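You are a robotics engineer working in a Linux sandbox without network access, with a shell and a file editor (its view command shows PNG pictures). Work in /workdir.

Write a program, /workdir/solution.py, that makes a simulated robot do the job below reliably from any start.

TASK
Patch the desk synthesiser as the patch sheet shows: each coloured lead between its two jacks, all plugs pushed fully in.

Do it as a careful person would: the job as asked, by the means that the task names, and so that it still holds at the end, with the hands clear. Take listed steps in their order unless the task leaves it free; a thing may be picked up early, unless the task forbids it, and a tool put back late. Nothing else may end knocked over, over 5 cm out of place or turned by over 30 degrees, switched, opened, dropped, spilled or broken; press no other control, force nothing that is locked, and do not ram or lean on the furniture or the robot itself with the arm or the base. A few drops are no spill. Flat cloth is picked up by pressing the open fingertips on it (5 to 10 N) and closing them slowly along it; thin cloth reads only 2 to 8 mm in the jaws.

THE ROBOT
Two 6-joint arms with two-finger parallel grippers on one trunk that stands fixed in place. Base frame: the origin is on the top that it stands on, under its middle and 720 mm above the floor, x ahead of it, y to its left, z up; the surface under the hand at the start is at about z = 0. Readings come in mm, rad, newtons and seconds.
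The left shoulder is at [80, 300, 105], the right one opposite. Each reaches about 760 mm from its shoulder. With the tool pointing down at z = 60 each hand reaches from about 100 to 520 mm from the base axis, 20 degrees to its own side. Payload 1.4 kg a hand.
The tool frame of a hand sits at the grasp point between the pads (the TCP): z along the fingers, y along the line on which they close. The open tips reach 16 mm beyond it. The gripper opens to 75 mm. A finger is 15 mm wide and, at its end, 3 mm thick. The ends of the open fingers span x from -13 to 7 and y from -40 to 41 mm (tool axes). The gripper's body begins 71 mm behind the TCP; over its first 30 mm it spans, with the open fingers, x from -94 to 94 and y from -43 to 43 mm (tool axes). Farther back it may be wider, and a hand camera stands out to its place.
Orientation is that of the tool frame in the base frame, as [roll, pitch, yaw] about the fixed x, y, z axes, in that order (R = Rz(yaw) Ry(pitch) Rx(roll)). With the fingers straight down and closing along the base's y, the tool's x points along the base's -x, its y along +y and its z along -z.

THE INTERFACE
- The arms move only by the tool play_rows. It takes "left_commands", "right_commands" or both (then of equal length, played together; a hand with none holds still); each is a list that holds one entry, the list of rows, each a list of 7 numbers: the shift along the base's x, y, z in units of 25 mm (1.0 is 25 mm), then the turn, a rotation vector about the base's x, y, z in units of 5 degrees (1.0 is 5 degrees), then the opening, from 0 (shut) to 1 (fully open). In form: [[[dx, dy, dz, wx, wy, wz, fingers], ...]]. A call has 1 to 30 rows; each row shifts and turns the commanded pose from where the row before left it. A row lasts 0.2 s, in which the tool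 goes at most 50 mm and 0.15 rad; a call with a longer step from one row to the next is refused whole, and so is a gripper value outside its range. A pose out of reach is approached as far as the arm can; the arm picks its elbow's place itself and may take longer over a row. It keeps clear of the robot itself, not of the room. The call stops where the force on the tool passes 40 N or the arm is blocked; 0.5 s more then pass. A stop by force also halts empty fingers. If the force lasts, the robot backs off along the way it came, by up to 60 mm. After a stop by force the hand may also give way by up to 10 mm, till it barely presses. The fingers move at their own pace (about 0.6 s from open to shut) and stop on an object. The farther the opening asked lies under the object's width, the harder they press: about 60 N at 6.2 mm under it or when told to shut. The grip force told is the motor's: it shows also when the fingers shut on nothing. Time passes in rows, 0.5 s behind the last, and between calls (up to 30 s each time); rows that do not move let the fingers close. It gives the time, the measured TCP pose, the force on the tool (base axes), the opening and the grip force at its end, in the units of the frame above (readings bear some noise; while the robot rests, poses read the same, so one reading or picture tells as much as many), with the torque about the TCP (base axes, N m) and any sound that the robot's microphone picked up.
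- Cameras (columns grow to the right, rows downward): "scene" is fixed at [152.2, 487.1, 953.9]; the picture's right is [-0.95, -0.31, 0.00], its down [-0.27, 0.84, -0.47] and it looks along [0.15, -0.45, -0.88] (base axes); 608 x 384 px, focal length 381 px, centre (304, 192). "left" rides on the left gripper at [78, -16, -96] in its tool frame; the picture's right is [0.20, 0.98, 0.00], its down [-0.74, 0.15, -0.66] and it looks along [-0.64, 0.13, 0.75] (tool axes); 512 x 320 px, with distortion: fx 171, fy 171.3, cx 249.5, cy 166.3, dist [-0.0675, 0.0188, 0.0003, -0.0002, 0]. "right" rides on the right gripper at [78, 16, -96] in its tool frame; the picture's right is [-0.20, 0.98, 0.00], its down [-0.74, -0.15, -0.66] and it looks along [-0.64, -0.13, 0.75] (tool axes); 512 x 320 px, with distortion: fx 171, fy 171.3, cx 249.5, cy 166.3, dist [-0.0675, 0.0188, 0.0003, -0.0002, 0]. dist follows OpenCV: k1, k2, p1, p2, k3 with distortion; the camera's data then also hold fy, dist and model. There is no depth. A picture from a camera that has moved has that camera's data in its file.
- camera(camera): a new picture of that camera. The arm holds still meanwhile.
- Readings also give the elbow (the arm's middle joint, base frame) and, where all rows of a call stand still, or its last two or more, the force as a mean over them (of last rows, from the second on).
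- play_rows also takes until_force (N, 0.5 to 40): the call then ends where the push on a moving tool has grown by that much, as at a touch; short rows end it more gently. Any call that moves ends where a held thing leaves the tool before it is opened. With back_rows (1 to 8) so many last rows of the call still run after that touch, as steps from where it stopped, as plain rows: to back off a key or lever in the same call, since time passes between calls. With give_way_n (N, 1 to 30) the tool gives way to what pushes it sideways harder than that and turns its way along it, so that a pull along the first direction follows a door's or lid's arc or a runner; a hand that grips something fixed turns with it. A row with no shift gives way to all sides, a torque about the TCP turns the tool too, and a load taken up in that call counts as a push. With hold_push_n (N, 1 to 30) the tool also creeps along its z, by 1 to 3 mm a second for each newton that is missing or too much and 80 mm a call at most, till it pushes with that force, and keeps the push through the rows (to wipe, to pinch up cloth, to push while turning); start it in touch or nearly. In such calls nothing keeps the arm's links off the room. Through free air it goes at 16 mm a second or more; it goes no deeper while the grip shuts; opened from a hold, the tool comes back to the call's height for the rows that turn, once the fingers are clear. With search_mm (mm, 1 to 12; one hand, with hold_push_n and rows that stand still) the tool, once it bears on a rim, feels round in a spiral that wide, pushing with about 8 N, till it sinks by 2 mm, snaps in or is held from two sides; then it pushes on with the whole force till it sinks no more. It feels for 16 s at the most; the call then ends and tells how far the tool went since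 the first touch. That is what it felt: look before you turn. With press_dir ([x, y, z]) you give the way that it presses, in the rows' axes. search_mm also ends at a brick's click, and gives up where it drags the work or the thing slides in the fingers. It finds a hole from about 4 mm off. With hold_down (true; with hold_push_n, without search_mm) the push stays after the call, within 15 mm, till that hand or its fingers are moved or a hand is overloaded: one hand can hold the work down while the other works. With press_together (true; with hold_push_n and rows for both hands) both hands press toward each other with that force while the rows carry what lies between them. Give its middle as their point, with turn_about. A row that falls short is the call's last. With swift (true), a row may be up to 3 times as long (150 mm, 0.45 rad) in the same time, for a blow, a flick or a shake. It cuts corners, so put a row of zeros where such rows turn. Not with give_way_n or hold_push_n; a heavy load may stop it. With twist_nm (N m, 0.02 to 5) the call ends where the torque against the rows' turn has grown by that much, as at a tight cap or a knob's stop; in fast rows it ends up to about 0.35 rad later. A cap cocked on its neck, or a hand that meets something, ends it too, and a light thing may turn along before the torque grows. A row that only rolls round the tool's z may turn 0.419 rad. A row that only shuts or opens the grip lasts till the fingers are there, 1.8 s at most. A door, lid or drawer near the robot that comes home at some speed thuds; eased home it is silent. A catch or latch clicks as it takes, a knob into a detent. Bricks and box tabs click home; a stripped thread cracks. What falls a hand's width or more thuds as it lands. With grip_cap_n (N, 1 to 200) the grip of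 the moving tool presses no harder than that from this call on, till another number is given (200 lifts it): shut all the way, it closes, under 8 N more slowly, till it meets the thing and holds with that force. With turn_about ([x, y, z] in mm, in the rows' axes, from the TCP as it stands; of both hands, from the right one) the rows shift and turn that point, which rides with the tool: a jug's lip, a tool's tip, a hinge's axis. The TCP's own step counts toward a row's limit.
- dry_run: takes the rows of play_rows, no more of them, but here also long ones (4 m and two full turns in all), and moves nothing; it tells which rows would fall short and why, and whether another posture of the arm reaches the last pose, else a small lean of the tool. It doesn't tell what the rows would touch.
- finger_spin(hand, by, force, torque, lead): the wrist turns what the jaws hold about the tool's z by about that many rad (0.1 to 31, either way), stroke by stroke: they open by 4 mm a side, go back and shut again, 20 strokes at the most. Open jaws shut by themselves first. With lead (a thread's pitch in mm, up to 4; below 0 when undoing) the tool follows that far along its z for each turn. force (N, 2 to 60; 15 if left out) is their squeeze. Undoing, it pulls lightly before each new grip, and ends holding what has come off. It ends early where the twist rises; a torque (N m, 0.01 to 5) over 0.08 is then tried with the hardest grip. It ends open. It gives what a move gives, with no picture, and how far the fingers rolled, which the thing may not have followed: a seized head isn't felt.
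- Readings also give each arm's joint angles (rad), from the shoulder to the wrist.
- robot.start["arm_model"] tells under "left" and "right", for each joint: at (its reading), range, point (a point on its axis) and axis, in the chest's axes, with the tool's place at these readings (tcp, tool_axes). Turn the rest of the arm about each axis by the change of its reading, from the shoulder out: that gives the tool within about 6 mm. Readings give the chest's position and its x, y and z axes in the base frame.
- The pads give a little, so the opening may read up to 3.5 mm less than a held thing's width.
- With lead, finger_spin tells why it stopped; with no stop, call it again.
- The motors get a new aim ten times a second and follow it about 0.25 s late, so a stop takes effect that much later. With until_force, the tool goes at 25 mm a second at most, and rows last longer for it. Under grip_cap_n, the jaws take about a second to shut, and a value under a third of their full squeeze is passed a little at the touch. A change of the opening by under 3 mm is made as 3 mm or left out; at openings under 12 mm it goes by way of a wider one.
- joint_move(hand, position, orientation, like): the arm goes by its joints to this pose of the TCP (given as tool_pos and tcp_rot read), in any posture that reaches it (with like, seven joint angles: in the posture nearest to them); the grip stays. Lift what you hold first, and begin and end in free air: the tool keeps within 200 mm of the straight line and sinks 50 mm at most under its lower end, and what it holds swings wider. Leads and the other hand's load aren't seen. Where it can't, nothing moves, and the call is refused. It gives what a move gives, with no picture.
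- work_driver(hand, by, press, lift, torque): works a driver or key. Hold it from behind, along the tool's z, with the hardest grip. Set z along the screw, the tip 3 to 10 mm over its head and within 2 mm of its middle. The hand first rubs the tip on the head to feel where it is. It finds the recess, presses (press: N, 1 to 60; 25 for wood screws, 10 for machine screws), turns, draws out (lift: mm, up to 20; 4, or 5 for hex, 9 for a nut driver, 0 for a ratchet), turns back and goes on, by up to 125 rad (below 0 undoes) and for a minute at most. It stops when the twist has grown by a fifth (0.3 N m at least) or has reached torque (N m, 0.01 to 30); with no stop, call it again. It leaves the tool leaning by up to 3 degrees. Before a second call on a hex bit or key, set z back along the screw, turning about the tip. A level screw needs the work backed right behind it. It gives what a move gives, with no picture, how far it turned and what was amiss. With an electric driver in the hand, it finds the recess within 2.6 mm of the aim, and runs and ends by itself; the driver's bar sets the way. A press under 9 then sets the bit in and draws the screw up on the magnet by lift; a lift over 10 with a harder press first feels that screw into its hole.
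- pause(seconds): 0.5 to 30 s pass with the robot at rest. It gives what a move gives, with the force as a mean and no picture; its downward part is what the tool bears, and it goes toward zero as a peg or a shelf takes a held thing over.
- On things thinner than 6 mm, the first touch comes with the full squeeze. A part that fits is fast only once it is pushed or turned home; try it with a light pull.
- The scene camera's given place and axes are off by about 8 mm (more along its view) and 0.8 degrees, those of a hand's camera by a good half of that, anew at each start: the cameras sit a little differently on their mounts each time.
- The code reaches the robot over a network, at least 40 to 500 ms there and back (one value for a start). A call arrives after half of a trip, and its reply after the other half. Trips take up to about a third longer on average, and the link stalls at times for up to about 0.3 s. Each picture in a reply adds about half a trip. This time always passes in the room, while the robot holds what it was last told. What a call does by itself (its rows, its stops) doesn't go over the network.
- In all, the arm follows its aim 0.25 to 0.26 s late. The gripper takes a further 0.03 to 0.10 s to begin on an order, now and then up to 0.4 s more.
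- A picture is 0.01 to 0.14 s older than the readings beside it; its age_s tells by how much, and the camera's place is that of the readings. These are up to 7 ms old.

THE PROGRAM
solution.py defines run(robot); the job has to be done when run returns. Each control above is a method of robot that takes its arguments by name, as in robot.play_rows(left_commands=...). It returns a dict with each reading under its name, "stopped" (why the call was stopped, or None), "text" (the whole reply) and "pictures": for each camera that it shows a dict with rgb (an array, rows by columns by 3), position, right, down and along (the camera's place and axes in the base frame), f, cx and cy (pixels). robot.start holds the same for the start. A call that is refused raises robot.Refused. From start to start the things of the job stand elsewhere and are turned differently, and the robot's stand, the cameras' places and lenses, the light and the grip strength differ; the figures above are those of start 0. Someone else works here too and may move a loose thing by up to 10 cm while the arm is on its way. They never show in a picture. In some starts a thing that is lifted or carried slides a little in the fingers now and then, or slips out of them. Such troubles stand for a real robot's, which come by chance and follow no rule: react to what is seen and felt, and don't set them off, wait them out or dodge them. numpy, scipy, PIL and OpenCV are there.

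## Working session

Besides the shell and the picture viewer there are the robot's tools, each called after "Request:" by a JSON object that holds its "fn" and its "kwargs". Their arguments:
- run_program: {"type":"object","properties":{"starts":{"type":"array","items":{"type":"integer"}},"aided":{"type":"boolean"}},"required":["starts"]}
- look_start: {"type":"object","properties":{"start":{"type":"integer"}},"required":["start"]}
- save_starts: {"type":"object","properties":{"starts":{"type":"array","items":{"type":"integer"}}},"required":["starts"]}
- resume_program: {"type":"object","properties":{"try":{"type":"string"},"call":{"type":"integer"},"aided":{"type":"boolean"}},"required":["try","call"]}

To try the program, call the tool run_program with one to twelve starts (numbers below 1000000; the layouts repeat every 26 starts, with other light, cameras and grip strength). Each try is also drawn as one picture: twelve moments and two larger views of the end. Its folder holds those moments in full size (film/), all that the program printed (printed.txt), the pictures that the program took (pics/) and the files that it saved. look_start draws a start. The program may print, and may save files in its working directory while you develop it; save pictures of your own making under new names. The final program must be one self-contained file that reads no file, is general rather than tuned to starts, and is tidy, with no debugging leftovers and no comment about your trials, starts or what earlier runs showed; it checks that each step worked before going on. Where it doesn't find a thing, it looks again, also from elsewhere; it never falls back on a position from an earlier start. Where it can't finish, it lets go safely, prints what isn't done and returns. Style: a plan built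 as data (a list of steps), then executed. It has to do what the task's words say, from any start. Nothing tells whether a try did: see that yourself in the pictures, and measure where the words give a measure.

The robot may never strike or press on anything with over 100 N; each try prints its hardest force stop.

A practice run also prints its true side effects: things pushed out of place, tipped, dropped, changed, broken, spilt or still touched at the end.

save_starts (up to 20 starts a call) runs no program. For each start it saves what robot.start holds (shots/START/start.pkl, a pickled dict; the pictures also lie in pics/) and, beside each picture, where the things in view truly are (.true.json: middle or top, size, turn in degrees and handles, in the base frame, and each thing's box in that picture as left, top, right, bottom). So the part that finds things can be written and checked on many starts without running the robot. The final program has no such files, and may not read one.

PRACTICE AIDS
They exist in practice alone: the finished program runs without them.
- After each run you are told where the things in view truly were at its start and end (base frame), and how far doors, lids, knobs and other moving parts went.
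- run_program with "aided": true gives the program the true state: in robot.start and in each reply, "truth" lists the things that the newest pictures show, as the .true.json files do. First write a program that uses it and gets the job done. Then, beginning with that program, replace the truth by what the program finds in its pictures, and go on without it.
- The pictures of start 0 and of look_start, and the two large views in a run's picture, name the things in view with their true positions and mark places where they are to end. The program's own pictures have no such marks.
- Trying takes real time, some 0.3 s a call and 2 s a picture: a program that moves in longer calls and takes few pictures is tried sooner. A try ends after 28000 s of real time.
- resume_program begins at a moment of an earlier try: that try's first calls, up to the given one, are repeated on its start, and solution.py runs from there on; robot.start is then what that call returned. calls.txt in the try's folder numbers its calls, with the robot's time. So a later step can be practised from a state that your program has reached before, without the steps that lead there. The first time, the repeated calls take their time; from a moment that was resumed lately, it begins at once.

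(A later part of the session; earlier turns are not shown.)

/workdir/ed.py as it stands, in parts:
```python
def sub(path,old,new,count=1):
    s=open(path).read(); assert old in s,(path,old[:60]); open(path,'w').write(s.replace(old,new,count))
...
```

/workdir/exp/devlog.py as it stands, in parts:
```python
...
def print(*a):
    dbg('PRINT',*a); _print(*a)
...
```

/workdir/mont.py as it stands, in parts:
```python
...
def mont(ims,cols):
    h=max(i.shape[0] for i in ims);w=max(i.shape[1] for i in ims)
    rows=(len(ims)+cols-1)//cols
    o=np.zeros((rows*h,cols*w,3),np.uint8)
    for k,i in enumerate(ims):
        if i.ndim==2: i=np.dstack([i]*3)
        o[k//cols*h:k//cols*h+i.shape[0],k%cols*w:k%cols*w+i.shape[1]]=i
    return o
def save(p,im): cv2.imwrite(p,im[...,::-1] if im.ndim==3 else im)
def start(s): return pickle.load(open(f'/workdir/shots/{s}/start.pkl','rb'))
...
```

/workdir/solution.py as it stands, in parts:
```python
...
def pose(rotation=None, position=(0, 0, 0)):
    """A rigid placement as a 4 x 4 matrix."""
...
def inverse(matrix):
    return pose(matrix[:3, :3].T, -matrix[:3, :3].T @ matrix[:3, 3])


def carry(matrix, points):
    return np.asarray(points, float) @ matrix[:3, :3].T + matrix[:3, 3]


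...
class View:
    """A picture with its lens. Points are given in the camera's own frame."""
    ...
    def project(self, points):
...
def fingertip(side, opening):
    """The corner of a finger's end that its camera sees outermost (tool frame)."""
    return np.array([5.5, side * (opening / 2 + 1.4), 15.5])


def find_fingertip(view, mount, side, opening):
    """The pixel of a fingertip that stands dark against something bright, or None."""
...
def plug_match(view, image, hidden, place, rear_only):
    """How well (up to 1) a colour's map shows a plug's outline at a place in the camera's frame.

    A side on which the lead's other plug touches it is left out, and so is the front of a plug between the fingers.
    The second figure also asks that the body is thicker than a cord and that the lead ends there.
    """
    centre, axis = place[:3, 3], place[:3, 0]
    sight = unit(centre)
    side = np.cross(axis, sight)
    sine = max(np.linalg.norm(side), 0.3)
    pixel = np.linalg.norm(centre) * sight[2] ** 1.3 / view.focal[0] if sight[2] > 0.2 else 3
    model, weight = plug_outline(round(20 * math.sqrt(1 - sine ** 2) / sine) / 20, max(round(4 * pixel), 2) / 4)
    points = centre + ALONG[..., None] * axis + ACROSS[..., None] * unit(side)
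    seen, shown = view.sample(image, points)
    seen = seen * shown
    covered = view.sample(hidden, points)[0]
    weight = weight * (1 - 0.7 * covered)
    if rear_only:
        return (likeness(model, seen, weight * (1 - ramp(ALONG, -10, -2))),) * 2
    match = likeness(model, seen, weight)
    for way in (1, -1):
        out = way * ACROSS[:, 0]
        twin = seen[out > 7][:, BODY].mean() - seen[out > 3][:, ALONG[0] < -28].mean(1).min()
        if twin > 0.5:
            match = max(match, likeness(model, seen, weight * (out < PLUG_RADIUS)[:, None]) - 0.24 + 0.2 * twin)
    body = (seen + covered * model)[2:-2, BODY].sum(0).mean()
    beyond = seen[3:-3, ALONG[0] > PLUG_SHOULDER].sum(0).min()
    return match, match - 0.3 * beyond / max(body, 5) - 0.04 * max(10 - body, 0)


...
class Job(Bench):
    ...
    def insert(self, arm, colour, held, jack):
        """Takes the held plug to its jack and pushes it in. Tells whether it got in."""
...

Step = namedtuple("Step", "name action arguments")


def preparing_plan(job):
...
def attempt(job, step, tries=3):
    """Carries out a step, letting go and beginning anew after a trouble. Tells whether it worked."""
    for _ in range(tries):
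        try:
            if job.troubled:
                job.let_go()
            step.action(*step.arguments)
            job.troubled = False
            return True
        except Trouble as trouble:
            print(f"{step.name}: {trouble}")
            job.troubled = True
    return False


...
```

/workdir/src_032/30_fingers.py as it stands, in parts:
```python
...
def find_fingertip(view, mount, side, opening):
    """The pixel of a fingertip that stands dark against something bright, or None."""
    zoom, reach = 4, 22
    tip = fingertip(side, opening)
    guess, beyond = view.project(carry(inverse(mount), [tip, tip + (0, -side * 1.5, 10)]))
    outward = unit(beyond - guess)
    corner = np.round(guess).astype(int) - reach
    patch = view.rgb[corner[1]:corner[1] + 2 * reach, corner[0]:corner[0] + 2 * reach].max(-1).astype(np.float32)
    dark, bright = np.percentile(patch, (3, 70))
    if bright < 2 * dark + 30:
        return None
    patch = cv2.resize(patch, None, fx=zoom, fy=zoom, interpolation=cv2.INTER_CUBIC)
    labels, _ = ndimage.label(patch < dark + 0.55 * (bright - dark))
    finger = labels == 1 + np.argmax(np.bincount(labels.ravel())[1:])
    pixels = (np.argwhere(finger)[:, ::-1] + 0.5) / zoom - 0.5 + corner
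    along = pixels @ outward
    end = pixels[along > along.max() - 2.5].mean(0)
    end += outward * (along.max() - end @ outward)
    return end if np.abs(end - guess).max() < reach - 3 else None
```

```bash
cd /workdir; sed -n 331,730p src/80_job.py
```

```text
        tether = self.tether(plugs[0].colour)

        def outcome(drag, allowed):
            tool, end = moved(grasp_pose(drag.stretch, drag.grasp), drag.shift), trailing(drag)
            if (apart(end, drag.plug.place) < 20 or self.clearance(tool, GRIP_OPENING) < 10
                    or self.sideways(tool) > max(self.sideways(drag.stretch.place) + 50, WORK_HALF_WIDTH)
                    or tether is not None and math.dist(tool[:3, 3], tether) + apart(tool, end) > CORD_REACH
                    or not drag.grasp.arm.reaches(tool, moved(tool, (0, 0, HOVER)))):
                return math.inf
            swept, clutter = picture.in_the_way(drag.plug.place, end)
            cost = (8 * swept + max(60 - self.case_distance(end[:3, 3]), 0) / 20
                    + max(200 - drag.grasp.arm.foot_distances(end[:3, 3]).min(), 0) / 30)
            for place in (end, trailing(drag, 0), trailing(drag, 1.4)):
                limit = min(3 * (allowed - cost) + 0.1, 12)
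                cost += self.choose([Plug(drag.plug.colour, place, 1, 2 * clutter)], targets, limit).cost / 3
            return cost

        options = []
        for plug, arm in product(plugs, self.arms):
            cost, stretch, grasp, _ = self.choose_stretch(arm, plug, picture.cord_of(plug))
            options += [Drag(cost + 0.5 + length / 100 + abs(turn) / 120, plug, stretch, grasp,
                             -length * about_z(turn) @ stretch.place[:3, 0])
                        for length, turn in product((55, 85, 120), range(-120, 121, 30)) if stretch]
        return cheapest(options, outcome, Drag(limit))

    def sight_cord(self, stretch, grasp):
        """Brings the hand above a stretch of cord and gives it as seen from there. A raised one lies somewhat aside."""
        for _ in range(3):
            self.hover(stretch, grasp)
            picture, ahead = PlugPicture(grasp.arm.look()), stretch.place @ pose(None, (CORD_STEP, 0, 0))
            near = picture.stretch_behind(stretch.colour, ahead, 7)
            stretch = near if near.score > 0.5 else picture.stretch_behind(stretch.colour, ahead, 26)
            dbg('stretch',stretch.place[:2,3],heading_of(stretch.place[:3,0]),*stretch[2:],stretch is near)
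            if stretch.score < 0.5 or self.grasp_gap(stretch, grasp) < 0:
                break
            if stretch is near:
                return stretch
        raise Trouble(f"the {stretch.colour} cord doesn't lie as thought")

    def drag(self, plug, jack, limit):
        """Drags an awkward plug into the open by its cord, if that costs less than the limit. Tells whether it did."""
        self.tried.append((plug.place, None))
        for arm, goal in self.viewpoints_near(carry(plug.place, (-80, 0, 0)))[:4]:
            self.visit(arm, goal)
            picture, found = self.spot_plugs(arm, [plug.colour])
            plugs = [other for other in found if other.score > SURE_SCORE and apart(other.place, plug.place) < 30]
            drag = self.plan_drag(plugs or [plug], self.targets(jack), picture, limit)
            if drag.plug:
                break
        else:
            return False
        _, plug, stretch, grasp, shift = drag
        arm = grasp.arm
        dbg('drag',plug.colour,plug.place[:2,3],heading_of(plug.place[:3,0]),'at',stretch.place[:2,3],heading_of(stretch.place[:3,0]),arm.side,grasp[1:],shift,'to',trailing(drag)[:2,3],heading_of(trailing(drag)[:3,0]),drag.cost)
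        self.close_on(self.sight_cord(stretch, grasp), grasp)
        dbg('cord held',arm.opening)
        self.forget(plug)
        self.doubt_plugs()
        self.drags[plug.colour] += 1
        self.loose.insert(0, Plug(plug.colour, trailing(drag)))
        start = moved(arm.tool, (0, 0, 12))
        arm.travel(start, moved(start, shift), step=12)
        arm.grip(GRIP_OPENING)
        arm.travel(moved(start, shift + (0, 0, HOVER - 12)), step=15)
        return True

    def tether(self, colour):
        """Where the cord leaves the colour's other plug, if that is in a jack. Else None."""
        return next((carry(self.panel, jack_point(jack) - (50, 0, 0))
                     for jack, other in self.seated.items() if other == colour), None)

    def carry_by(self, arm, colour, route, step):
        """Carries a plug by way of those poses that the arm reaches, and to the last one in any case."""
        arm.travel(*[goal for goal in route[:-1] if arm.reaches(goal)], route[-1], step=step)
        if not arm.holds_plug:
            raise Trouble(f"the {colour} plug slipped out of the fingers")

    def lift(self, arm, plug):
        """Lifts a plug just taken. A cord that may lie on the case is hoisted until it draws its other plug out."""
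        colour, tether, start = plug.colour, self.tether(plug.colour), arm.tool
        slack = -plug.place[:3, 0] if tether is None else unit((tether - start[:3, 3]) * (1, 1, 0))
        lifted = moved(start, (0, 0, 45) + 8 * slack)
        if not arm.reaches(lifted) or self.clearance(lifted, arm.opening) < 10:
            lifted = moved(start, (0, 0, HOVER))
        self.carry_by(arm, colour, [lifted], 12)
        ends = [plug] + [other for other in self.loose if other.colour == colour]
        x, y, _ = carry(inverse(self.panel), start[:3, 3])
        if tether is None and x > -20 and min(map(self.cord_gap, ends)) < -12:
            dbg('hoist',x,y)
            stations = ((min(x, 90), 80, 290, 0, 60), (-60, 210, 420, 25, 80), (-40, 110, 220, 0, 45),
                        (-55, 50, CARRY_HEIGHT, 0, LEAN))
            route = [self.panel @ hand_pose(back, np.sign(y) * (CASE_HALF_WIDTH + aside), z, np.sign(y) * heading, lean)
                     for back, aside, z, heading, lean in stations]
            self.carry_by(arm, colour, [lifted, *filter(arm.reaches, [at_height(lifted, CARRY_HEIGHT)] + route)], 18)

    def carry_to(self, arm, colour, goal):
        """Carries a plug to above a pose, round the case's corner where that is in the way.

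        From far back it goes round higher up, so that a cord which runs past the corner isn't drawn under it.
        """
        self.rise(arm, 65)
        start = arm.tool
        here, there = carry(inverse(self.panel), [start[:3, 3], goal[:3, 3]])
        side = CASE_HALF_WIDTH + 50
        route = [at_height(goal, CARRY_HEIGHT)]
        if here[0] > -50 and abs(there[1]) < side:
            lane = pose(goal[:3, :3], carry(self.panel, (-50, np.clip(here[1], -side, side), CARRY_HEIGHT)))
            higher = 0 if self.tether(colour) is None else 100 * ramp(here[0], 60, 140)
            lanes = [moved(lane, (0, 0, up)) @ nudge([0, 0, 0, 0, -up / 350, 0]) for up in (higher, 100)]
            route = [moved(at_height(start, CARRY_HEIGHT), 0.25 * (lane - start)[:3, 3] * (1, 1, 0)),
                     next((each for each in lanes if arm.reaches(each)), lane)] + route
        self.carry_by(arm, colour, route, 22)

    def laying_spots(self, here, plug):
        """Places for a held plug at which its cord trails behind it, with the heading that the cord favours."""
        tether = self.tether(plug.colour)
        bend = carry(plug.place, (-CORD_BEND, 0, 0))
        if tether is not None:
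            bend = (here + tether) / 2 - CORD_BEND * self.panel[:3, 0]
        elif math.dist(bend[:2], here[:2]) > CORD_BEND:
            bend = here + CORD_BEND * unit(bend - here)
        own_y = carry(inverse(self.panel), here)[1]
        spots = []
        for x, y in product(range(-190, 111, 30), range(-330, 331, 30)):
            point = carry(self.panel, (x, y, PLUG_RADIUS))
            if (self.case_distance(point) > 65 and math.dist(point[:2], bend[:2]) > 0.6 * CORD_BEND
                    and (x < -60 or y * own_y > CASE_HALF_WIDTH ** 2)
                    and (tether is None or math.dist(point, tether) < CORD_SPAN)):
                natural = heading_of(point - bend)
                for turn in (0, 25, -25, 50, -50, 80, -80):
                    cost = (abs(turn) / 25 + (wrap(natural + turn) / 55) ** 2 + math.dist(point, here) / 150
                            + sum(apart(place, pose(None, point)) < 40 for place, _ in self.tried))
                    spots.append((cost, lying(*point[:2], natural + turn), lying(*point[:2], natural)))
        return sorted(spots, key=lambda spot: spot[0])

    def lay_down(self, arm, plug, held, jack):
        """Lays a held plug on a clear spot from which a hand can take it straight to its jack."""
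        takers = [Grasp(other, False, LEAN) for other in self.arms if self.jack_for(other, jack) is not None]
        usable = []
        for cost, place, natural in self.laying_spots((arm.tool @ held)[:3, 3], plug):
            tool = place @ inverse(held)
            if len(usable) == 12 or cost > 12:
                break
            if self.clearance(tool, GRIP_OPENING) > 10 and arm.reaches(tool, at_height(tool, CARRY_HEIGHT)) and any(
                    all(self.grasp_gap(Plug(plug.colour, each), grasp) > 15 for each in (place, natural)) for grasp in takers):
                usable.append((cost, place, tool))
        if not usable:
            raise Trouble(f"there is no spot to lay the {plug.colour} plug down")
        self.carry_to(arm, plug.colour, usable[0][2])
        picture = PlugPicture(arm.look())
        _, place, tool = min(usable, key=lambda spot: spot[0] + 30 * picture.leads(carry(spot[1], PLUG_ROOM)).mean())
        dbg('lay',place[:2,3],heading_of(place[:3,0]))
        arm.travel(at_height(tool, CARRY_HEIGHT), moved(tool, (0, 0, 25)), step=20)
        arm.shift(moved(tool, (0, 0, -1)))
        arm.grip(GRIP_OPENING)
        arm.travel(moved(tool, (0, 0, HOVER)), step=15)
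        self.loose.insert(0, Plug(plug.colour, place))

    # Inserting.

    def check_hold(self, arm, colour, held, picture):
        """The plug's place in the fingers as the picture shows it, or None where it has slid too far."""
        place = arm.tool @ held
        upward = np.cross(unit(place[:3, 3] - picture.eye), place[:3, 1])
        (up, aside), score = picture.fit(colour, lambda values: moved(place, values @ [upward, place[:3, 1]]),
                                         np.zeros(2), (1.5, 1), np.array([3, 0.7]), rear_only=True)
        fitted = held @ pose(None, up * SLIDING_WAY / (upward @ place[:3, :3] @ SLIDING_WAY))
        dbg('hold',np.array([up,aside]),score,arm.opening)
        note('hold',held=held,fit=fitted,mount=arm.mount,tool=arm.tool,colour=colour)
        return fitted if score > 0.7 and abs(up) < 4.5 and abs(aside) < 2 else None

    def release(self, insertion):
        """Eases off, opens and lifts the fingers clear of the plug."""
        arm = insertion.arm
        insertion.ease()
        arm.grip(PANEL_OPENING)
        arm.travel(insertion.clear_of(arm.tool), at_height(insertion.goal(-STAND_OFF), CARRY_HEIGHT), step=15)

    def insert(self, arm, colour, held, jack):
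        """Takes the held plug to its jack and pushes it in. Tells whether it got in."""
        lean = min(INSERTING_LEANS, key=lambda lean: np.linalg.norm(usual_hold(lean)[:3, 0] - held[:3, 0]))
        roll = self.jack_roll(arm, jack, lean)
        if roll is None:
            return False
        insertion = Insertion(arm, held, jack, roll, self.panel)
        self.carry_to(arm, colour, insertion.goal(-STAND_OFF))
        _, insertion.panel = self.sight_panel(arm)
        above = at_height(insertion.goal(-STAND_OFF), CARRY_HEIGHT)
        arm.travel(*[above] * (apart(above, arm.tool) > 15), insertion.goal(-STAND_OFF), step=15)
        sighting, insertion.panel = self.sight_panel(arm)
        insertion.held = self.check_hold(arm, colour, held, PlugPicture(sighting))
        while insertion.held is not None and arm.holds_plug and len(insertion.misses) < POKES:
            self.poked[jack] = self.seated[jack] = colour
            snapped = insertion.steer(likeliest_hole(insertion.misses)) and insertion.poke()
            if not snapped:
                _, panel = self.sight_panel(arm)
                dbg('stuck',insertion.tip(panel),insertion.force)
                if insertion.tip(panel)[0] < 5:
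                    insertion.back_off(panel)
                    del self.seated[jack]
                    _, insertion.panel = self.sight_panel(arm)
                    continue
            if insertion.push_home(18, 21, snapped=snapped):
                self.firm.add(jack)
            self.release(insertion)
            return True
        if not arm.holds_plug:
            raise Trouble(f"the {colour} plug slipped out of the fingers")
        return False

    def vacate(self, jack):
        self.seated.pop(jack, None)
        self.firm.discard(jack)
        self.home.pop(jack, None)
        self.pushes[jack] = 0

    def grip_in_jack(self, arm, jack, out):
        """Grips the plug that stands so far (mm) out of a jack."""
        self.look_at_jack(arm, jack, 0)
        insertion = Insertion(arm, usual_hold(), jack, self.jack_roll(arm, jack) or 0, self.sight_panel(arm)[1])
        arm.travel(insertion.clear_of(insertion.goal(PIN_LENGTH - out)), step=15)
        _, insertion.panel = self.sight_panel(arm)
        for _ in range(2):
            arm.shift(insertion.goal(PIN_LENGTH - out))
        arm.grip(0)
        arm.note_slack()
        _, insertion.panel = self.sight_panel(arm)
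        insertion.held = between_fingers(inverse(arm.tool) @ insertion.panel @ jack_place(jack, PIN_LENGTH - out))
        dbg('gripped',arm.opening,insertion.held[:3,3],usual_hold()[:3,3])
        if not arm.holds_plug:
            if arm.opening < 9:
                self.vacate(jack)
                self.poked.pop(jack, None)
            self.release(insertion)
            raise Trouble(f"the fingers found no plug in {JACK_NAMES[jack]}")
        return insertion

    def reseat(self, jack, out):
        """Pushes home a plug that stands out of its jack. One that is past the snap needs less force."""
        insertion = self.grip_in_jack(self.arm_for(jack), jack, out)
        past_snap = out < (UNSNAPPED - 1.5 if jack in self.firm else HOME_WITHIN[1])
        insertion.push_home(*(15, 18, 21, 24)[:1 if past_snap else 4])
        self.firm.add(jack)
        self.release(insertion)

    def replug(self, old, out, jack):
        """Takes a plug out of a jack and puts it into the same or another one."""
        arm, colour = self.arm_for(jack), self.seated[old]
        insertion = self.grip_in_jack(arm, old, out)
        if not insertion.pull_out():
            self.release(insertion)
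            raise Trouble(f"the plug didn't come out of {JACK_NAMES[old]}")
        self.vacate(old)
        self.poked.pop(old, None)
        if not self.insert(arm, colour, insertion.held, jack):
            self.lay_down(arm, Plug(colour, arm.tool @ insertion.held), insertion.held, jack)

    # Checking.

    def arm_for(self, jack):
        arms = [arm for arm in self.arms if self.jack_roll(arm, jack) is not None]
        if not arms:
            raise Trouble(f"no hand reaches {JACK_NAMES[jack]}")
        return max(arms, key=lambda arm: arm.outward * carry(self.panel, jack_point(jack))[1])

    def look_at_jack(self, arm, jack, aside):
        """Brings the hand above the jack, or so far (mm) to the arm's own side of that."""
        self.use(arm)
        self.rise(arm, CARRY_HEIGHT)
        place = jack_place(jack, -STAND_OFF, self.jack_roll(arm, jack) or 0, (arm.outward * aside, 0))
        goal = at_height(self.panel @ place @ inverse(usual_hold()), CARRY_HEIGHT)
        arm.fingers = PANEL_OPENING
        if apart(goal, arm.tool) > 10 and arm.reaches(goal):
            arm.travel(goal)

    def seating(self, picture, panel, jack):
        """How far (mm) the jack's plug stands out: infinite if it is gone, None if the picture doesn't tell."""
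        colour = self.seated[jack]

        def placing(values):
            return panel @ jack_place(jack, PIN_LENGTH - values[0], 0, (values[1], 0))

        fits = [picture.fit(colour, placing, np.array([out, 0.0]), (3, 1), np.array([10, 1])) for out in (0, 8)]
        values, score = max(fits, key=lambda fit: fit[1])
        dbg('seating',jack,values,score)
        if score > 0.78 and abs(values[1]) < 3:
            return values[0] - GLARE.get(colour, 0)
        body = carry(placing((0, 0)), patch_of(range(-13, 0), range(-4, 5), 0))
        return math.inf if picture.sample(picture.maps[colour], body, 1).mean() < 0.15 else None

    def inspect(self, arm, jacks):
        """What one picture from where the hand is tells of the jacks' plugs."""
        sighting, panel = self.sight_panel(arm)
        picture = PlugPicture(sighting)
        return [self.seating(picture, panel, jack) for jack in jacks]

    def stands_out(self, jack):
        """How far (mm) a jack's plug stands out, infinite if it is gone. Looks from more sides where needed."""
        arm = self.busy if self.jack_roll(self.busy, jack) is not None else self.arm_for(jack)
        verdicts = []
        for aside in (0, 40, -30):
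            self.look_at_jack(arm, jack, aside)
            verdicts += self.inspect(arm, [jack])
            if verdicts[-1] not in (None, math.inf):
                return verdicts[-1]
        return math.inf if verdicts.count(math.inf) > 1 else 0 if jack in self.firm else UNSNAPPED

    def check_all(self):
        """Looks along the panel and forgets that a plug is home where it doesn't look so."""
        for first in range(0, len(JACK_NAMES), 3):
            jacks = [jack for jack in range(first, first + 3) if jack in self.home]
            if jacks:
                arm = self.arm_for(first + 1)
                self.look_at_jack(arm, first + 1, 0)
                for jack, out in zip(jacks, self.inspect(arm, jacks)):
                    allowed = max(HOME_WITHIN[0], self.home[jack] + 0.5)
                    if (out is None or out > allowed) and self.stands_out(jack) > allowed:
                        del self.home[jack]

    # Putting it together.

    def fetch(self, colour, jack):
        """Takes a plug off the desk and puts it into a jack, or else moves it to where it is easier to take.

        A plug that lies before the panel goes first, since its cord would push it under the others.
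        """
        plugs = [plug for plug in self.sure_plugs(colour) if len(self.grasps_tried(plug)) < 3] or self.search(colour, jack)
        plugs = [plug for plug in plugs if plug.score > SURE_SCORE and self.before_panel(plug.place)
                 and len(self.grasps_tried(plug)) < 3] or plugs
        cost, plug, grasp, target = self.choose(plugs, self.targets(jack))
        clearest = max(plugs, key=lambda plug: plug.score - 0.05 * len(self.grasps_tried(plug)))
        if cost > AWKWARD + self.drags[colour] and self.drag(plug or clearest, jack, cost):
            return
        if plug is None:
            raise Trouble(f"no hand can take the {colour} plug")
        dbg('take',colour,plug.place[:2,3],heading_of(plug.place[:3,0]),grasp.arm.side,grasp[1:],cost,target)
        held = self.pick(plug, grasp)
        if held is not None:
            self.lift(grasp.arm, plug)
            if target is None or not self.insert(grasp.arm, colour, held, target):
                self.lay_down(grasp.arm, plug, held, jack)

    def connect(self, colour, jack):
        """Looks and acts in turn until a plug of the colour is seen to be home in the jack."""
        self.seated.update({other: colour for other in self.poked if self.poked[other] == colour
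                            and (other == jack or other not in self.patch[colour])})
        if self.troubled:  # a pull on a cord may have moved the synthesiser
            self.look_at_jack(self.arm_for(jack), jack, 0)
            self.sight_panel(self.busy)
        for _ in range(8):
            spares = [other for other in self.seated if self.seated[other] == colour and other not in self.patch[colour]]
            now = next((other for other in [jack] + spares if other in self.seated), None)
            out = math.inf if now is None else self.stands_out(now)
            if now == jack and out <= HOME_WITHIN[self.pushes[jack]]:
                self.home[jack], self.pushes[jack] = out, 0
                return
            if self.late:
                break
            if now is None:
                self.fetch(colour, jack)
            elif out == math.inf:
                self.vacate(now)
            elif now == jack and self.pushes[jack] < 2:
                self.pushes[jack] += 1
                self.reseat(jack, out)
            else:
                self.pushes[jack] = 0
                self.replug(now, out, jack)
        raise Trouble(f"the {colour} plug didn't go into {JACK_NAMES[jack]}")

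    def let_go(self):
        """After a trouble: stops pressing, sets down what a hand carries, opens it and lifts it."""
        for arm in self.arms:
            arm.relax()
            low = at_height(arm.tool, 25)
            if arm.holds_plug and arm.tool[2, 3] > 60 and self.clearance(low, GRIP_OPENING) > 5 and arm.reaches(low):
                arm.travel(low, step=15)
            if arm.fingers < PANEL_OPENING:
                arm.grip(PANEL_OPENING)
            self.rise(arm, CARRY_HEIGHT)
            arm.aim = arm.reading

    def connections(self):
        """The colours and jacks in a good order: leads that lie near the panel and uncovered first."""
        def rank(colour):
            plugs = [plug for plug in self.loose if plug.colour == colour]
            return min((10 * max(plug.clutter - 0.15, 0) + (2 - len(plugs)) / 4
                        + math.dist(plug.place[:3, 3], carry(self.panel, (-100, 0, 0))) / 500 for plug in plugs), default=3)

        order = []
        for colour in sorted(self.patch, key=rank):
            side = sum(carry(inverse(self.panel), plug.place[:3, 3])[1] for plug in self.loose if plug.colour == colour)
            order += [(colour, jack) for jack in sorted(self.patch[colour], reverse=bool(side < 0))]
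        return [(colour, jack) for colour, jack in order if jack not in self.home]
```

```bash
cd /workdir; ls runs/032_start232/ runs/032_start232/pics | head -50; cat runs/032_start232/printed.txt; cat mont.py | head -40; cat mkfinal.py; cat ed.py
```

```text
runs/032_start232/:
calls.txt
film
film.png
pics
printed.txt
solution.py

runs/032_start232/pics:
000_left.json
000_left.png
000_right.json
000_right.png
000_scene.json
000_scene.png
010_left.json
010_left.png
012_left.json
012_left.png
014_left.json
014_left.png
017_left.json
017_left.png
019_left.json
019_left.png
021_left.json
021_left.png
024_left.json
024_left.png
026_left.json
026_left.png
029_left.json
029_left.png
031_left.json
031_left.png
039_right.json
039_right.png
041_right.json
041_right.png
043_right.json
043_right.png
046_right.json
046_right.png
048_right.json
048_right.png
051_right.json
051_right.png
053_right.json
053_right.png
057_right.json
measure the left fingers: the left fingertips don't show
The synthesiser is patched.
import sys,pickle,cv2,numpy as np
def mont(ims,cols):
    h=max(i.shape[0] for i in ims);w=max(i.shape[1] for i in ims)
    rows=(len(ims)+cols-1)//cols
    o=np.zeros((rows*h,cols*w,3),np.uint8)
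    for k,i in enumerate(ims):
        if i.ndim==2: i=np.dstack([i]*3)
        o[k//cols*h:k//cols*h+i.shape[0],k%cols*w:k%cols*w+i.shape[1]]=i
    return o
def save(p,im): cv2.imwrite(p,im[...,::-1] if im.ndim==3 else im)
def start(s): return pickle.load(open(f'/workdir/shots/{s}/start.pkl','rb'))
def log(run): 
    import glob
    return pickle.load(open(glob.glob(f'/workdir/runs/{run}/log.pkl')[0] if '_start' in run else glob.glob(f'/workdir/runs/{run}*/log.pkl')[0],'rb'))
def pics(L): return [(i,k['camera'],r['pictures'][k['camera']]) for i,(n,k,r) in enumerate(L) if n=='camera']
def up(p,f=1,crop=None):
    im=p['rgb'][::-1,::-1]
    if crop: im=im[crop[1]:crop[3],crop[0]:crop[2]]
    return cv2.resize(im,None,fx=f,fy=f,interpolation=cv2.INTER_CUBIC)
import glob,re,ast,builtins
parts=[open(f).read().strip('\n') for f in sorted(glob.glob('src/*.py'))]
lines=[l for l in ('\n\n\n'.join(parts)+'\n').split('\n') if not re.search(r'(^|[\s:])(dbg|note)\(',l)]
s='\n'.join(lines); open('solution.py','w').write(s)
tree=ast.parse(s)
for fn in ast.walk(tree):
    if isinstance(fn,ast.FunctionDef):
        st={n.id for n in ast.walk(fn) if isinstance(n,ast.Name) and isinstance(n.ctx,ast.Store)}|{a.arg for a in fn.args.args}
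        ld={n.id for n in ast.walk(fn) if isinstance(n,ast.Name) and isinstance(n.ctx,ast.Load)}
        if st-ld-{'_','self'}: print('unused local',fn.name,st-ld-{'_','self'})
loads={n.id for n in ast.walk(tree) if isinstance(n,ast.Name) and isinstance(n.ctx,ast.Load)}
attrs={n.attr for n in ast.walk(tree) if isinstance(n,ast.Attribute) and isinstance(n.ctx,ast.Load)}
defs={n.name for n in ast.walk(tree) if isinstance(n,(ast.FunctionDef,ast.ClassDef))}
stores={n.id for n in ast.walk(tree) if isinstance(n,ast.Name) and isinstance(n.ctx,ast.Store)}|{a.arg for n in ast.walk(tree) if isinstance(n,ast.arguments) for a in n.args+n.kwonlyargs+[x for x in (n.vararg,n.kwarg) if x]}|{n.name for n in ast.walk(tree) if isinstance(n,ast.ExceptHandler)}
imps={(a.asname or a.name) for n in ast.walk(tree) if isinstance(n,(ast.Import,ast.ImportFrom)) for a in n.names}
print('unused defs',defs-loads-attrs-{'__init__','run'}); print('unused names',(stores|imps)-loads-{'_',None})
print('unused attrs',{n.attr for n in ast.walk(tree) if isinstance(n,ast.Attribute) and isinstance(n.ctx,ast.Store)}-attrs)
print('undefined',loads-defs-stores-imps-set(dir(builtins)))
print(len(lines),'lines; long:',[(i+1,len(l)) for i,l in enumerate(lines) if len(l)>130])
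def sub(path,old,new,count=1):
    s=open(path).read(); assert old in s,(path,old[:60]); open(path,'w').write(s.replace(old,new,count))
def between(path,start,end,new):
    s=open(path).read(); i=s.index(start); j=s.index(end,i) if end else len(s); open(path,'w').write(s[:i]+new+s[j:])
B,I,J,P,A,R='src/70_bench.py','src/75_insertion.py','src/80_job.py','src/40_plugs.py','src/60_arm.py','src/90_run.py'
```

```bash
cd /workdir; python3 - <<'E'
import cv2,numpy as np
from mont import *
ims=[cv2.imread(f'runs/032_start232/pics/{n:03d}_left.png')[::-1,::-1,::-1] for n in (10,12,14,17,19,21)]
save('tmp/m.png',mont(ims,3))
E
```

```text
(no output)
```

View /workdir/tmp/m.png

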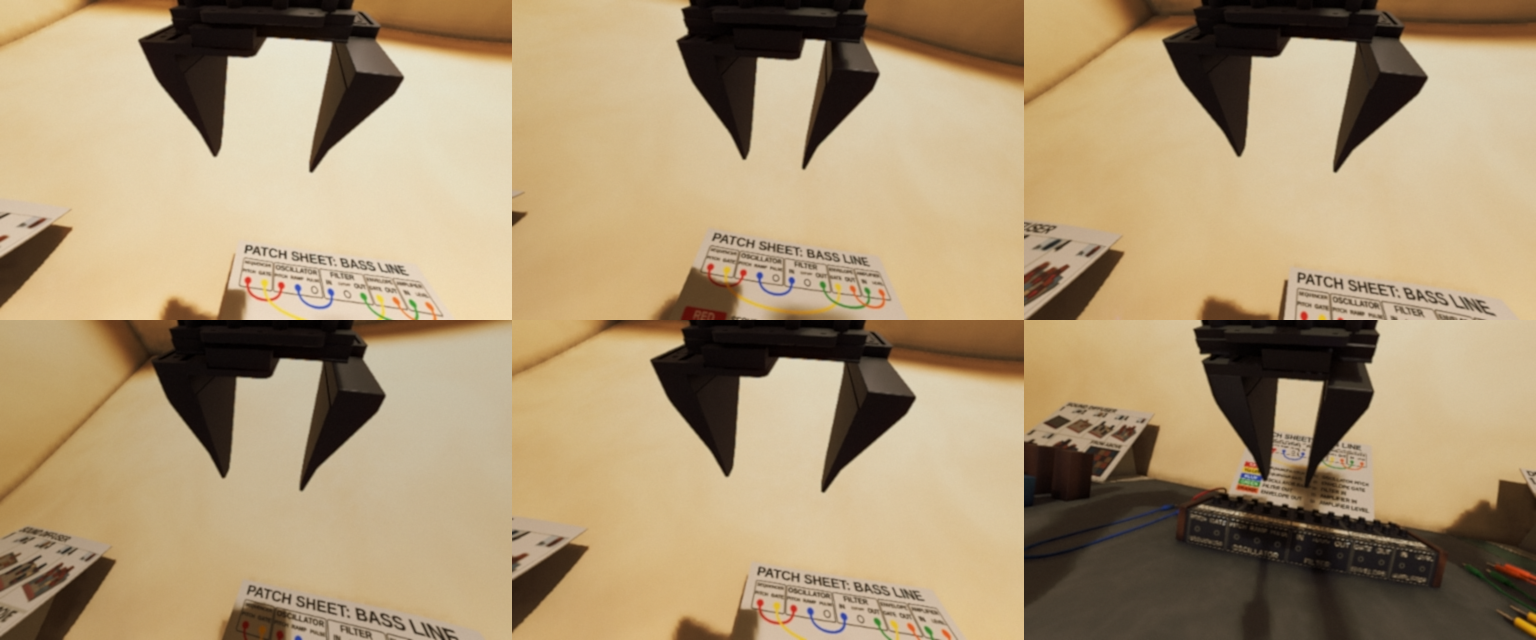

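```bash
cd /workdir; cat runs/032_start232/pics/010_left.json; sed -n 1,25p runs/032_start232/calls.txt | cut -c1-200; python3 - <<'E'
import cv2,numpy as np,json,math
import solution as S
from mont import *
ims=[]
def pic(n):
    j=json.load(open(f'runs/032_start232/pics/{n:03d}_left.json'))
    return j
print(pic(0))
E
```

```text
{"position": [277.5, 253.0, 238.1], "right": [0.0391, 0.9798, -0.196], "down": [-0.4397, 0.1931, 0.8772], "along": [0.8973, 0.0519, 0.4384], "f": 171.0, "cx": 249.5, "cy": 166.3, "fy": 171.3, "dist": [-0.0675, 0.0188, 0.0003, -0.0002, 0], "model": "radial", "age_s": 0.019}1 2.0 s play_rows
2 6.1 s play_rows
3 8.1 s play_rows
4 12.2 s play_rows
5 15.4 s play_rows
6 17.8 s play_rows
7 17.9 s camera
8 19.4 s play_rows
9 19.5 s camera
10 21.4 s play_rows
11 21.5 s camera
12 23.2 s play_rows
13 23.3 s camera
14 25.0 s play_rows
15 25.1 s camera
16 27.8 s play_rows
17 27.9 s camera
18 40.1 s play_rows
19 40.2 s camera
20 43.2 s play_rows
21 43.3 s camera
22 47.4 s play_rows
23 47.5 s camera
24 50.7 s play_rows
25 50.8 s camera
{'position': [322.1, 280.4, 214.0], 'right': [-0.2048, 0.9788, 0.0016], 'down': [0.7489, 0.1557, 0.6442], 'along': [0.6303, 0.1332, -0.7649], 'f': 171.0, 'cx': 249.5, 'cy': 166.3, 'fy': 171.3, 'dist': [-0.0675, 0.0188, 0.0003, -0.0002, 0], 'model': 'radial', 'age_s': 0.022}
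```

```bash
cd /workdir; cat > exp/tip1.py <<'E'
import sys; sys.path.insert(0,'.')
import cv2,numpy as np,json,math
import solution as S
from mont import *
st=start(0)
from scipy.spatial.transform import Rotation
mounts={}
for side in ('left','right'):
    rd=S.pose(Rotation.from_euler('xyz',st[f'{side}_tcp_rot']).as_matrix(),st[f'{side}_tool_pos'])
    mounts[side]=S.inverse(rd)@S.View(st['pictures'][side]).told
ims=[]
for n,op in ((10,75),(12,45),(14,75),(17,60),(19,75)):
    j=json.load(open(f'runs/032_start232/pics/{n:03d}_left.json')); j['rgb']=cv2.imread(f'runs/032_start232/pics/{n:03d}_left.png')[...,::-1]
    v=S.View(j)
    for side in (1,-1):
        g=v.project(S.carry(S.inverse(mounts['left']),S.fingertip(side,op)))
        c=np.round(g).astype(int)-22
        patch=v.rgb[c[1]:c[1]+44,c[0]:c[0]+44]
        print(n,side,g,np.percentile(patch.max(-1),(0.5,1,3,70)),S.find_fingertip(v,mounts['left'],side,op))
        ims.append(cv2.resize(patch,None,fx=5,fy=5,interpolation=cv2.INTER_NEAREST))
save('tmp/m.png',mont(ims,5))
E
python3 exp/tip1.py
```

```text
10 1 [297.51594885 151.30532186] [ 43.    51.    85.05 231.  ] [294.82866946 163.04409871]
10 -1 [200.74435361 134.38040559] [ 41.   51.7 156.3 233. ] None
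12 1 [280.06451168 148.17447255] [ 31.675  39.7   101.2   216.   ] None
12 -1 [220.45991275 137.74278409] [ 31.675  45.75  165.15  217.   ] None
14 1 [297.51594885 151.30532186] [ 33.    39.35  75.   216.  ] [294.83694908 163.03937401]
14 -1 [200.74435361 134.38040559] [ 32.   41.7 145.3 218. ] None
17 1 [288.87255614 149.75043848] [ 30.    34.35  68.1  198.  ] [286.59327573 161.65008965]
17 -1 [210.65019727 136.06454048] [ 29.    37.35 140.2  199.  ] None
19 1 [297.51594885 151.30532186] [ 33.675  40.     75.    217.   ] [294.8594116  163.02655595]
19 -1 [200.74435361 134.38040559] [ 29.675  39.05  144.45  218.   ] None
```

View /workdir/tmp/m.png

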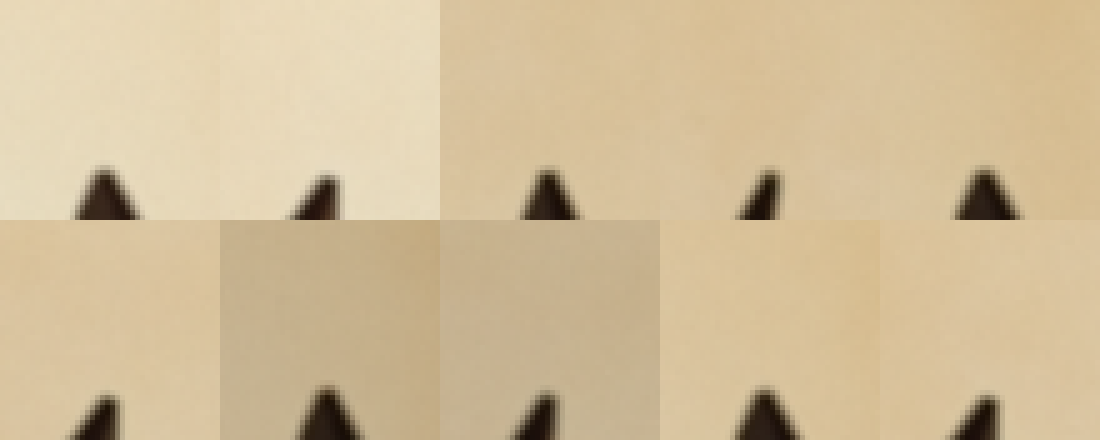

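```bash
cd /workdir; cp -r src src_032b 2>/dev/null; python3 - <<'E'
from ed import *
F='src/30_fingers.py'
sub(F,"zoom, reach = 4, 22","zoom, reach = 4, 28")
sub(F,"corner = np.round(guess).astype(int) - reach\n","middle = guess - 8 * outward\n    corner = np.round(middle).astype(int) - reach\n")
sub(F,"np.percentile(patch, (3, 70))","np.percentile(patch, (2, 70))")
sub(F,"np.abs(end - guess).max() < reach - 3","np.abs(end - middle).max() < reach - 3")
sub(P,"sine = max(np.linalg.norm(side), 0.3)","sine = float(np.clip(np.linalg.norm(side), 0.3, 1))")
E
cp tmp/final_032.py tmp/old032.py; python3 mkfinal.py
cat > exp/tip2.py <<'E'
import sys; sys.path.insert(0,'.'); sys.path.insert(0,'tmp')
import cv2,numpy as np,json,math,glob
import solution as S, old032 as O
from mont import *
st=start(0)
from scipy.spatial.transform import Rotation
mounts={}
for side in ('left','right'):
    rd=S.pose(Rotation.from_euler('xyz',st[f'{side}_tcp_rot']).as_matrix(),st[f'{side}_tool_pos'])
    mounts[side]=S.inverse(rd)@S.View(st['pictures'][side]).told
D=[];G=[];cnt={}
for run in sorted(glob.glob('runs/0[23]*_start*')):
  if int(run.split('/')[1][:3])<22: continue
  for arm in ('left','right'):
    fs=sorted(glob.glob(f'{run}/pics/*_{arm}.png'))[1:5]
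    for f,op in zip(fs,(75,45,75,60)):
        j=json.load(open(f[:-3]+'json'))
        if j['along'][2]<0.2: break
        j['rgb']=cv2.imread(f)[...,::-1]
        v=S.View(j)
        for side in (1,-1):
            g=v.project(S.carry(S.inverse(mounts[arm]),S.fingertip(side,op)))
            a,b=O.find_fingertip(v,mounts[arm],side,op),S.find_fingertip(v,mounts[arm],side,op)
            k=(a is None,b is None); cnt[k]=cnt.get(k,0)+1
            if a is not None and b is not None:
                D.append(b-a); G.append(b-g)
                if np.abs(b-a).max()>0.6: print(f,side,a,b,g)
            elif b is None: print('none',f,side,a)
            else: print('new',f,side,b-g)
print(cnt,np.mean(D,0),np.std(D,0),np.mean(G,0),np.std(G,0),np.abs(G).max(0))
E
python3 exp/tip2.py
```

```text
unused defs set()
unused names set()
unused attrs set()
undefined set()
1909 lines; long: []
new runs/032_start232/pics/010_left.png -1 [ 0.55450477 13.1260423 ]
new runs/032_start232/pics/012_left.png 1 [-1.97056792 11.96485153]
new runs/032_start232/pics/012_left.png -1 [-2.51593934e-03  1.27888741e+01]
new runs/032_start232/pics/014_left.png -1 [ 0.55450477 13.1260423 ]
new runs/032_start232/pics/017_left.png -1 [ 0.33106008 12.96632464]
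{(False, False): 959, (True, False): 5} [0.00096448 0.0259717 ] [0.02761824 0.0478944 ] [-0.78473722  0.83993562] [4.05078741 3.47905195] [13.37500341 12.21369645]
```

```bash
cd /workdir; python3 - <<'E'
from ed import *
F='src/30_fingers.py'
sub(F,"middle = guess - 8 * outward","middle = guess - 6 * outward")
sub(R,'''Step = namedtuple("Step", "name action arguments")
''','''Step = namedtuple("Step", "name action arguments")
BAD_FIT = ArithmeticError, ValueError, LookupError, cv2.error  # what a fit may raise on a picture that suits nothing
''')
sub(R,"except Trouble as trouble:","except (Trouble, *BAD_FIT) as trouble:")
E
python3 mkfinal.py; python3 exp/tip2.py; cp solution.py tmp/final_033.py; md5sum solution.py; tail -50 solution.py; python3 -c "import numpy as np; print(issubclass(np.linalg.LinAlgError,ValueError))"
```

```text
unused defs set()
unused names set()
unused attrs set()
undefined set()
1910 lines; long: []
new runs/032_start232/pics/010_left.png -1 [ 0.55450477 13.1260423 ]
new runs/032_start232/pics/012_left.png 1 [-1.95831876 11.95920185]
new runs/032_start232/pics/012_left.png -1 [ 0.03375145 12.69830254]
new runs/032_start232/pics/014_left.png -1 [ 0.55450477 13.1260423 ]
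new runs/032_start232/pics/017_left.png -1 [ 0.35590128 12.98259277]
{(False, False): 959, (True, False): 5} [0.00118486 0.02446371] [0.02655687 0.04677502] [-0.78451684  0.83842764] [4.05099508 3.47820609] [13.36646993 12.22084486]
0686752bb12bd2084a06903e0e3e88cc  solution.py

# ---------------------------------------------------------------- the plan

Step = namedtuple("Step", "name action arguments")
BAD_FIT = ArithmeticError, ValueError, LookupError, cv2.error  # what a fit may raise on a picture that suits nothing


def preparing_plan(job):
    plan = [Step(f"park the {arm.side} arm", job.park, (arm,)) for arm in job.arms]
    for arm in job.arms:
        plan += [Step(f"measure the {arm.side} fingers", job.measure_fingers, (arm,)),
                 Step(f"measure the {arm.side} arm", job.measure_arm, (arm,))]
    return plan + [Step("read the sheet", job.read_sheet, ()), Step("look over the desk", job.survey, ())]


def patching_plan(job):
    """A step for each plug that isn't home yet."""
    return [Step(f"{colour} lead into {JACK_NAMES[jack]}", job.connect, (colour, jack))
            for colour, jack in job.connections()]


def attempt(job, step, tries=3):
    """Carries out a step, letting go and beginning anew after a trouble. Tells whether it worked."""
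    for _ in range(tries):
        try:
            if job.troubled:
                job.let_go()
            step.action(*step.arguments)
            job.troubled = False
            return True
        except (Trouble, *BAD_FIT) as trouble:
            print(f"{step.name}: {trouble}")
            job.troubled = True
    return False


def run(robot):
    job = Job(robot)
    undone = next(([step] for step in preparing_plan(job) if not attempt(job, step)), [])
    if not undone:
        for _ in range(6):
            for step in patching_plan(job) + [Step("check all plugs", job.check_all, ())]:
                if not job.late:
                    attempt(job, step)
            undone = patching_plan(job)
            if job.late or not undone:
                break
    for arm in job.arms:
        attempt(job, Step(f"clear the {arm.side} hand", job.park, (arm,)))
    print("Not done: " + "; ".join(step.name for step in undone) if undone else "The synthesiser is patched.")
True
```

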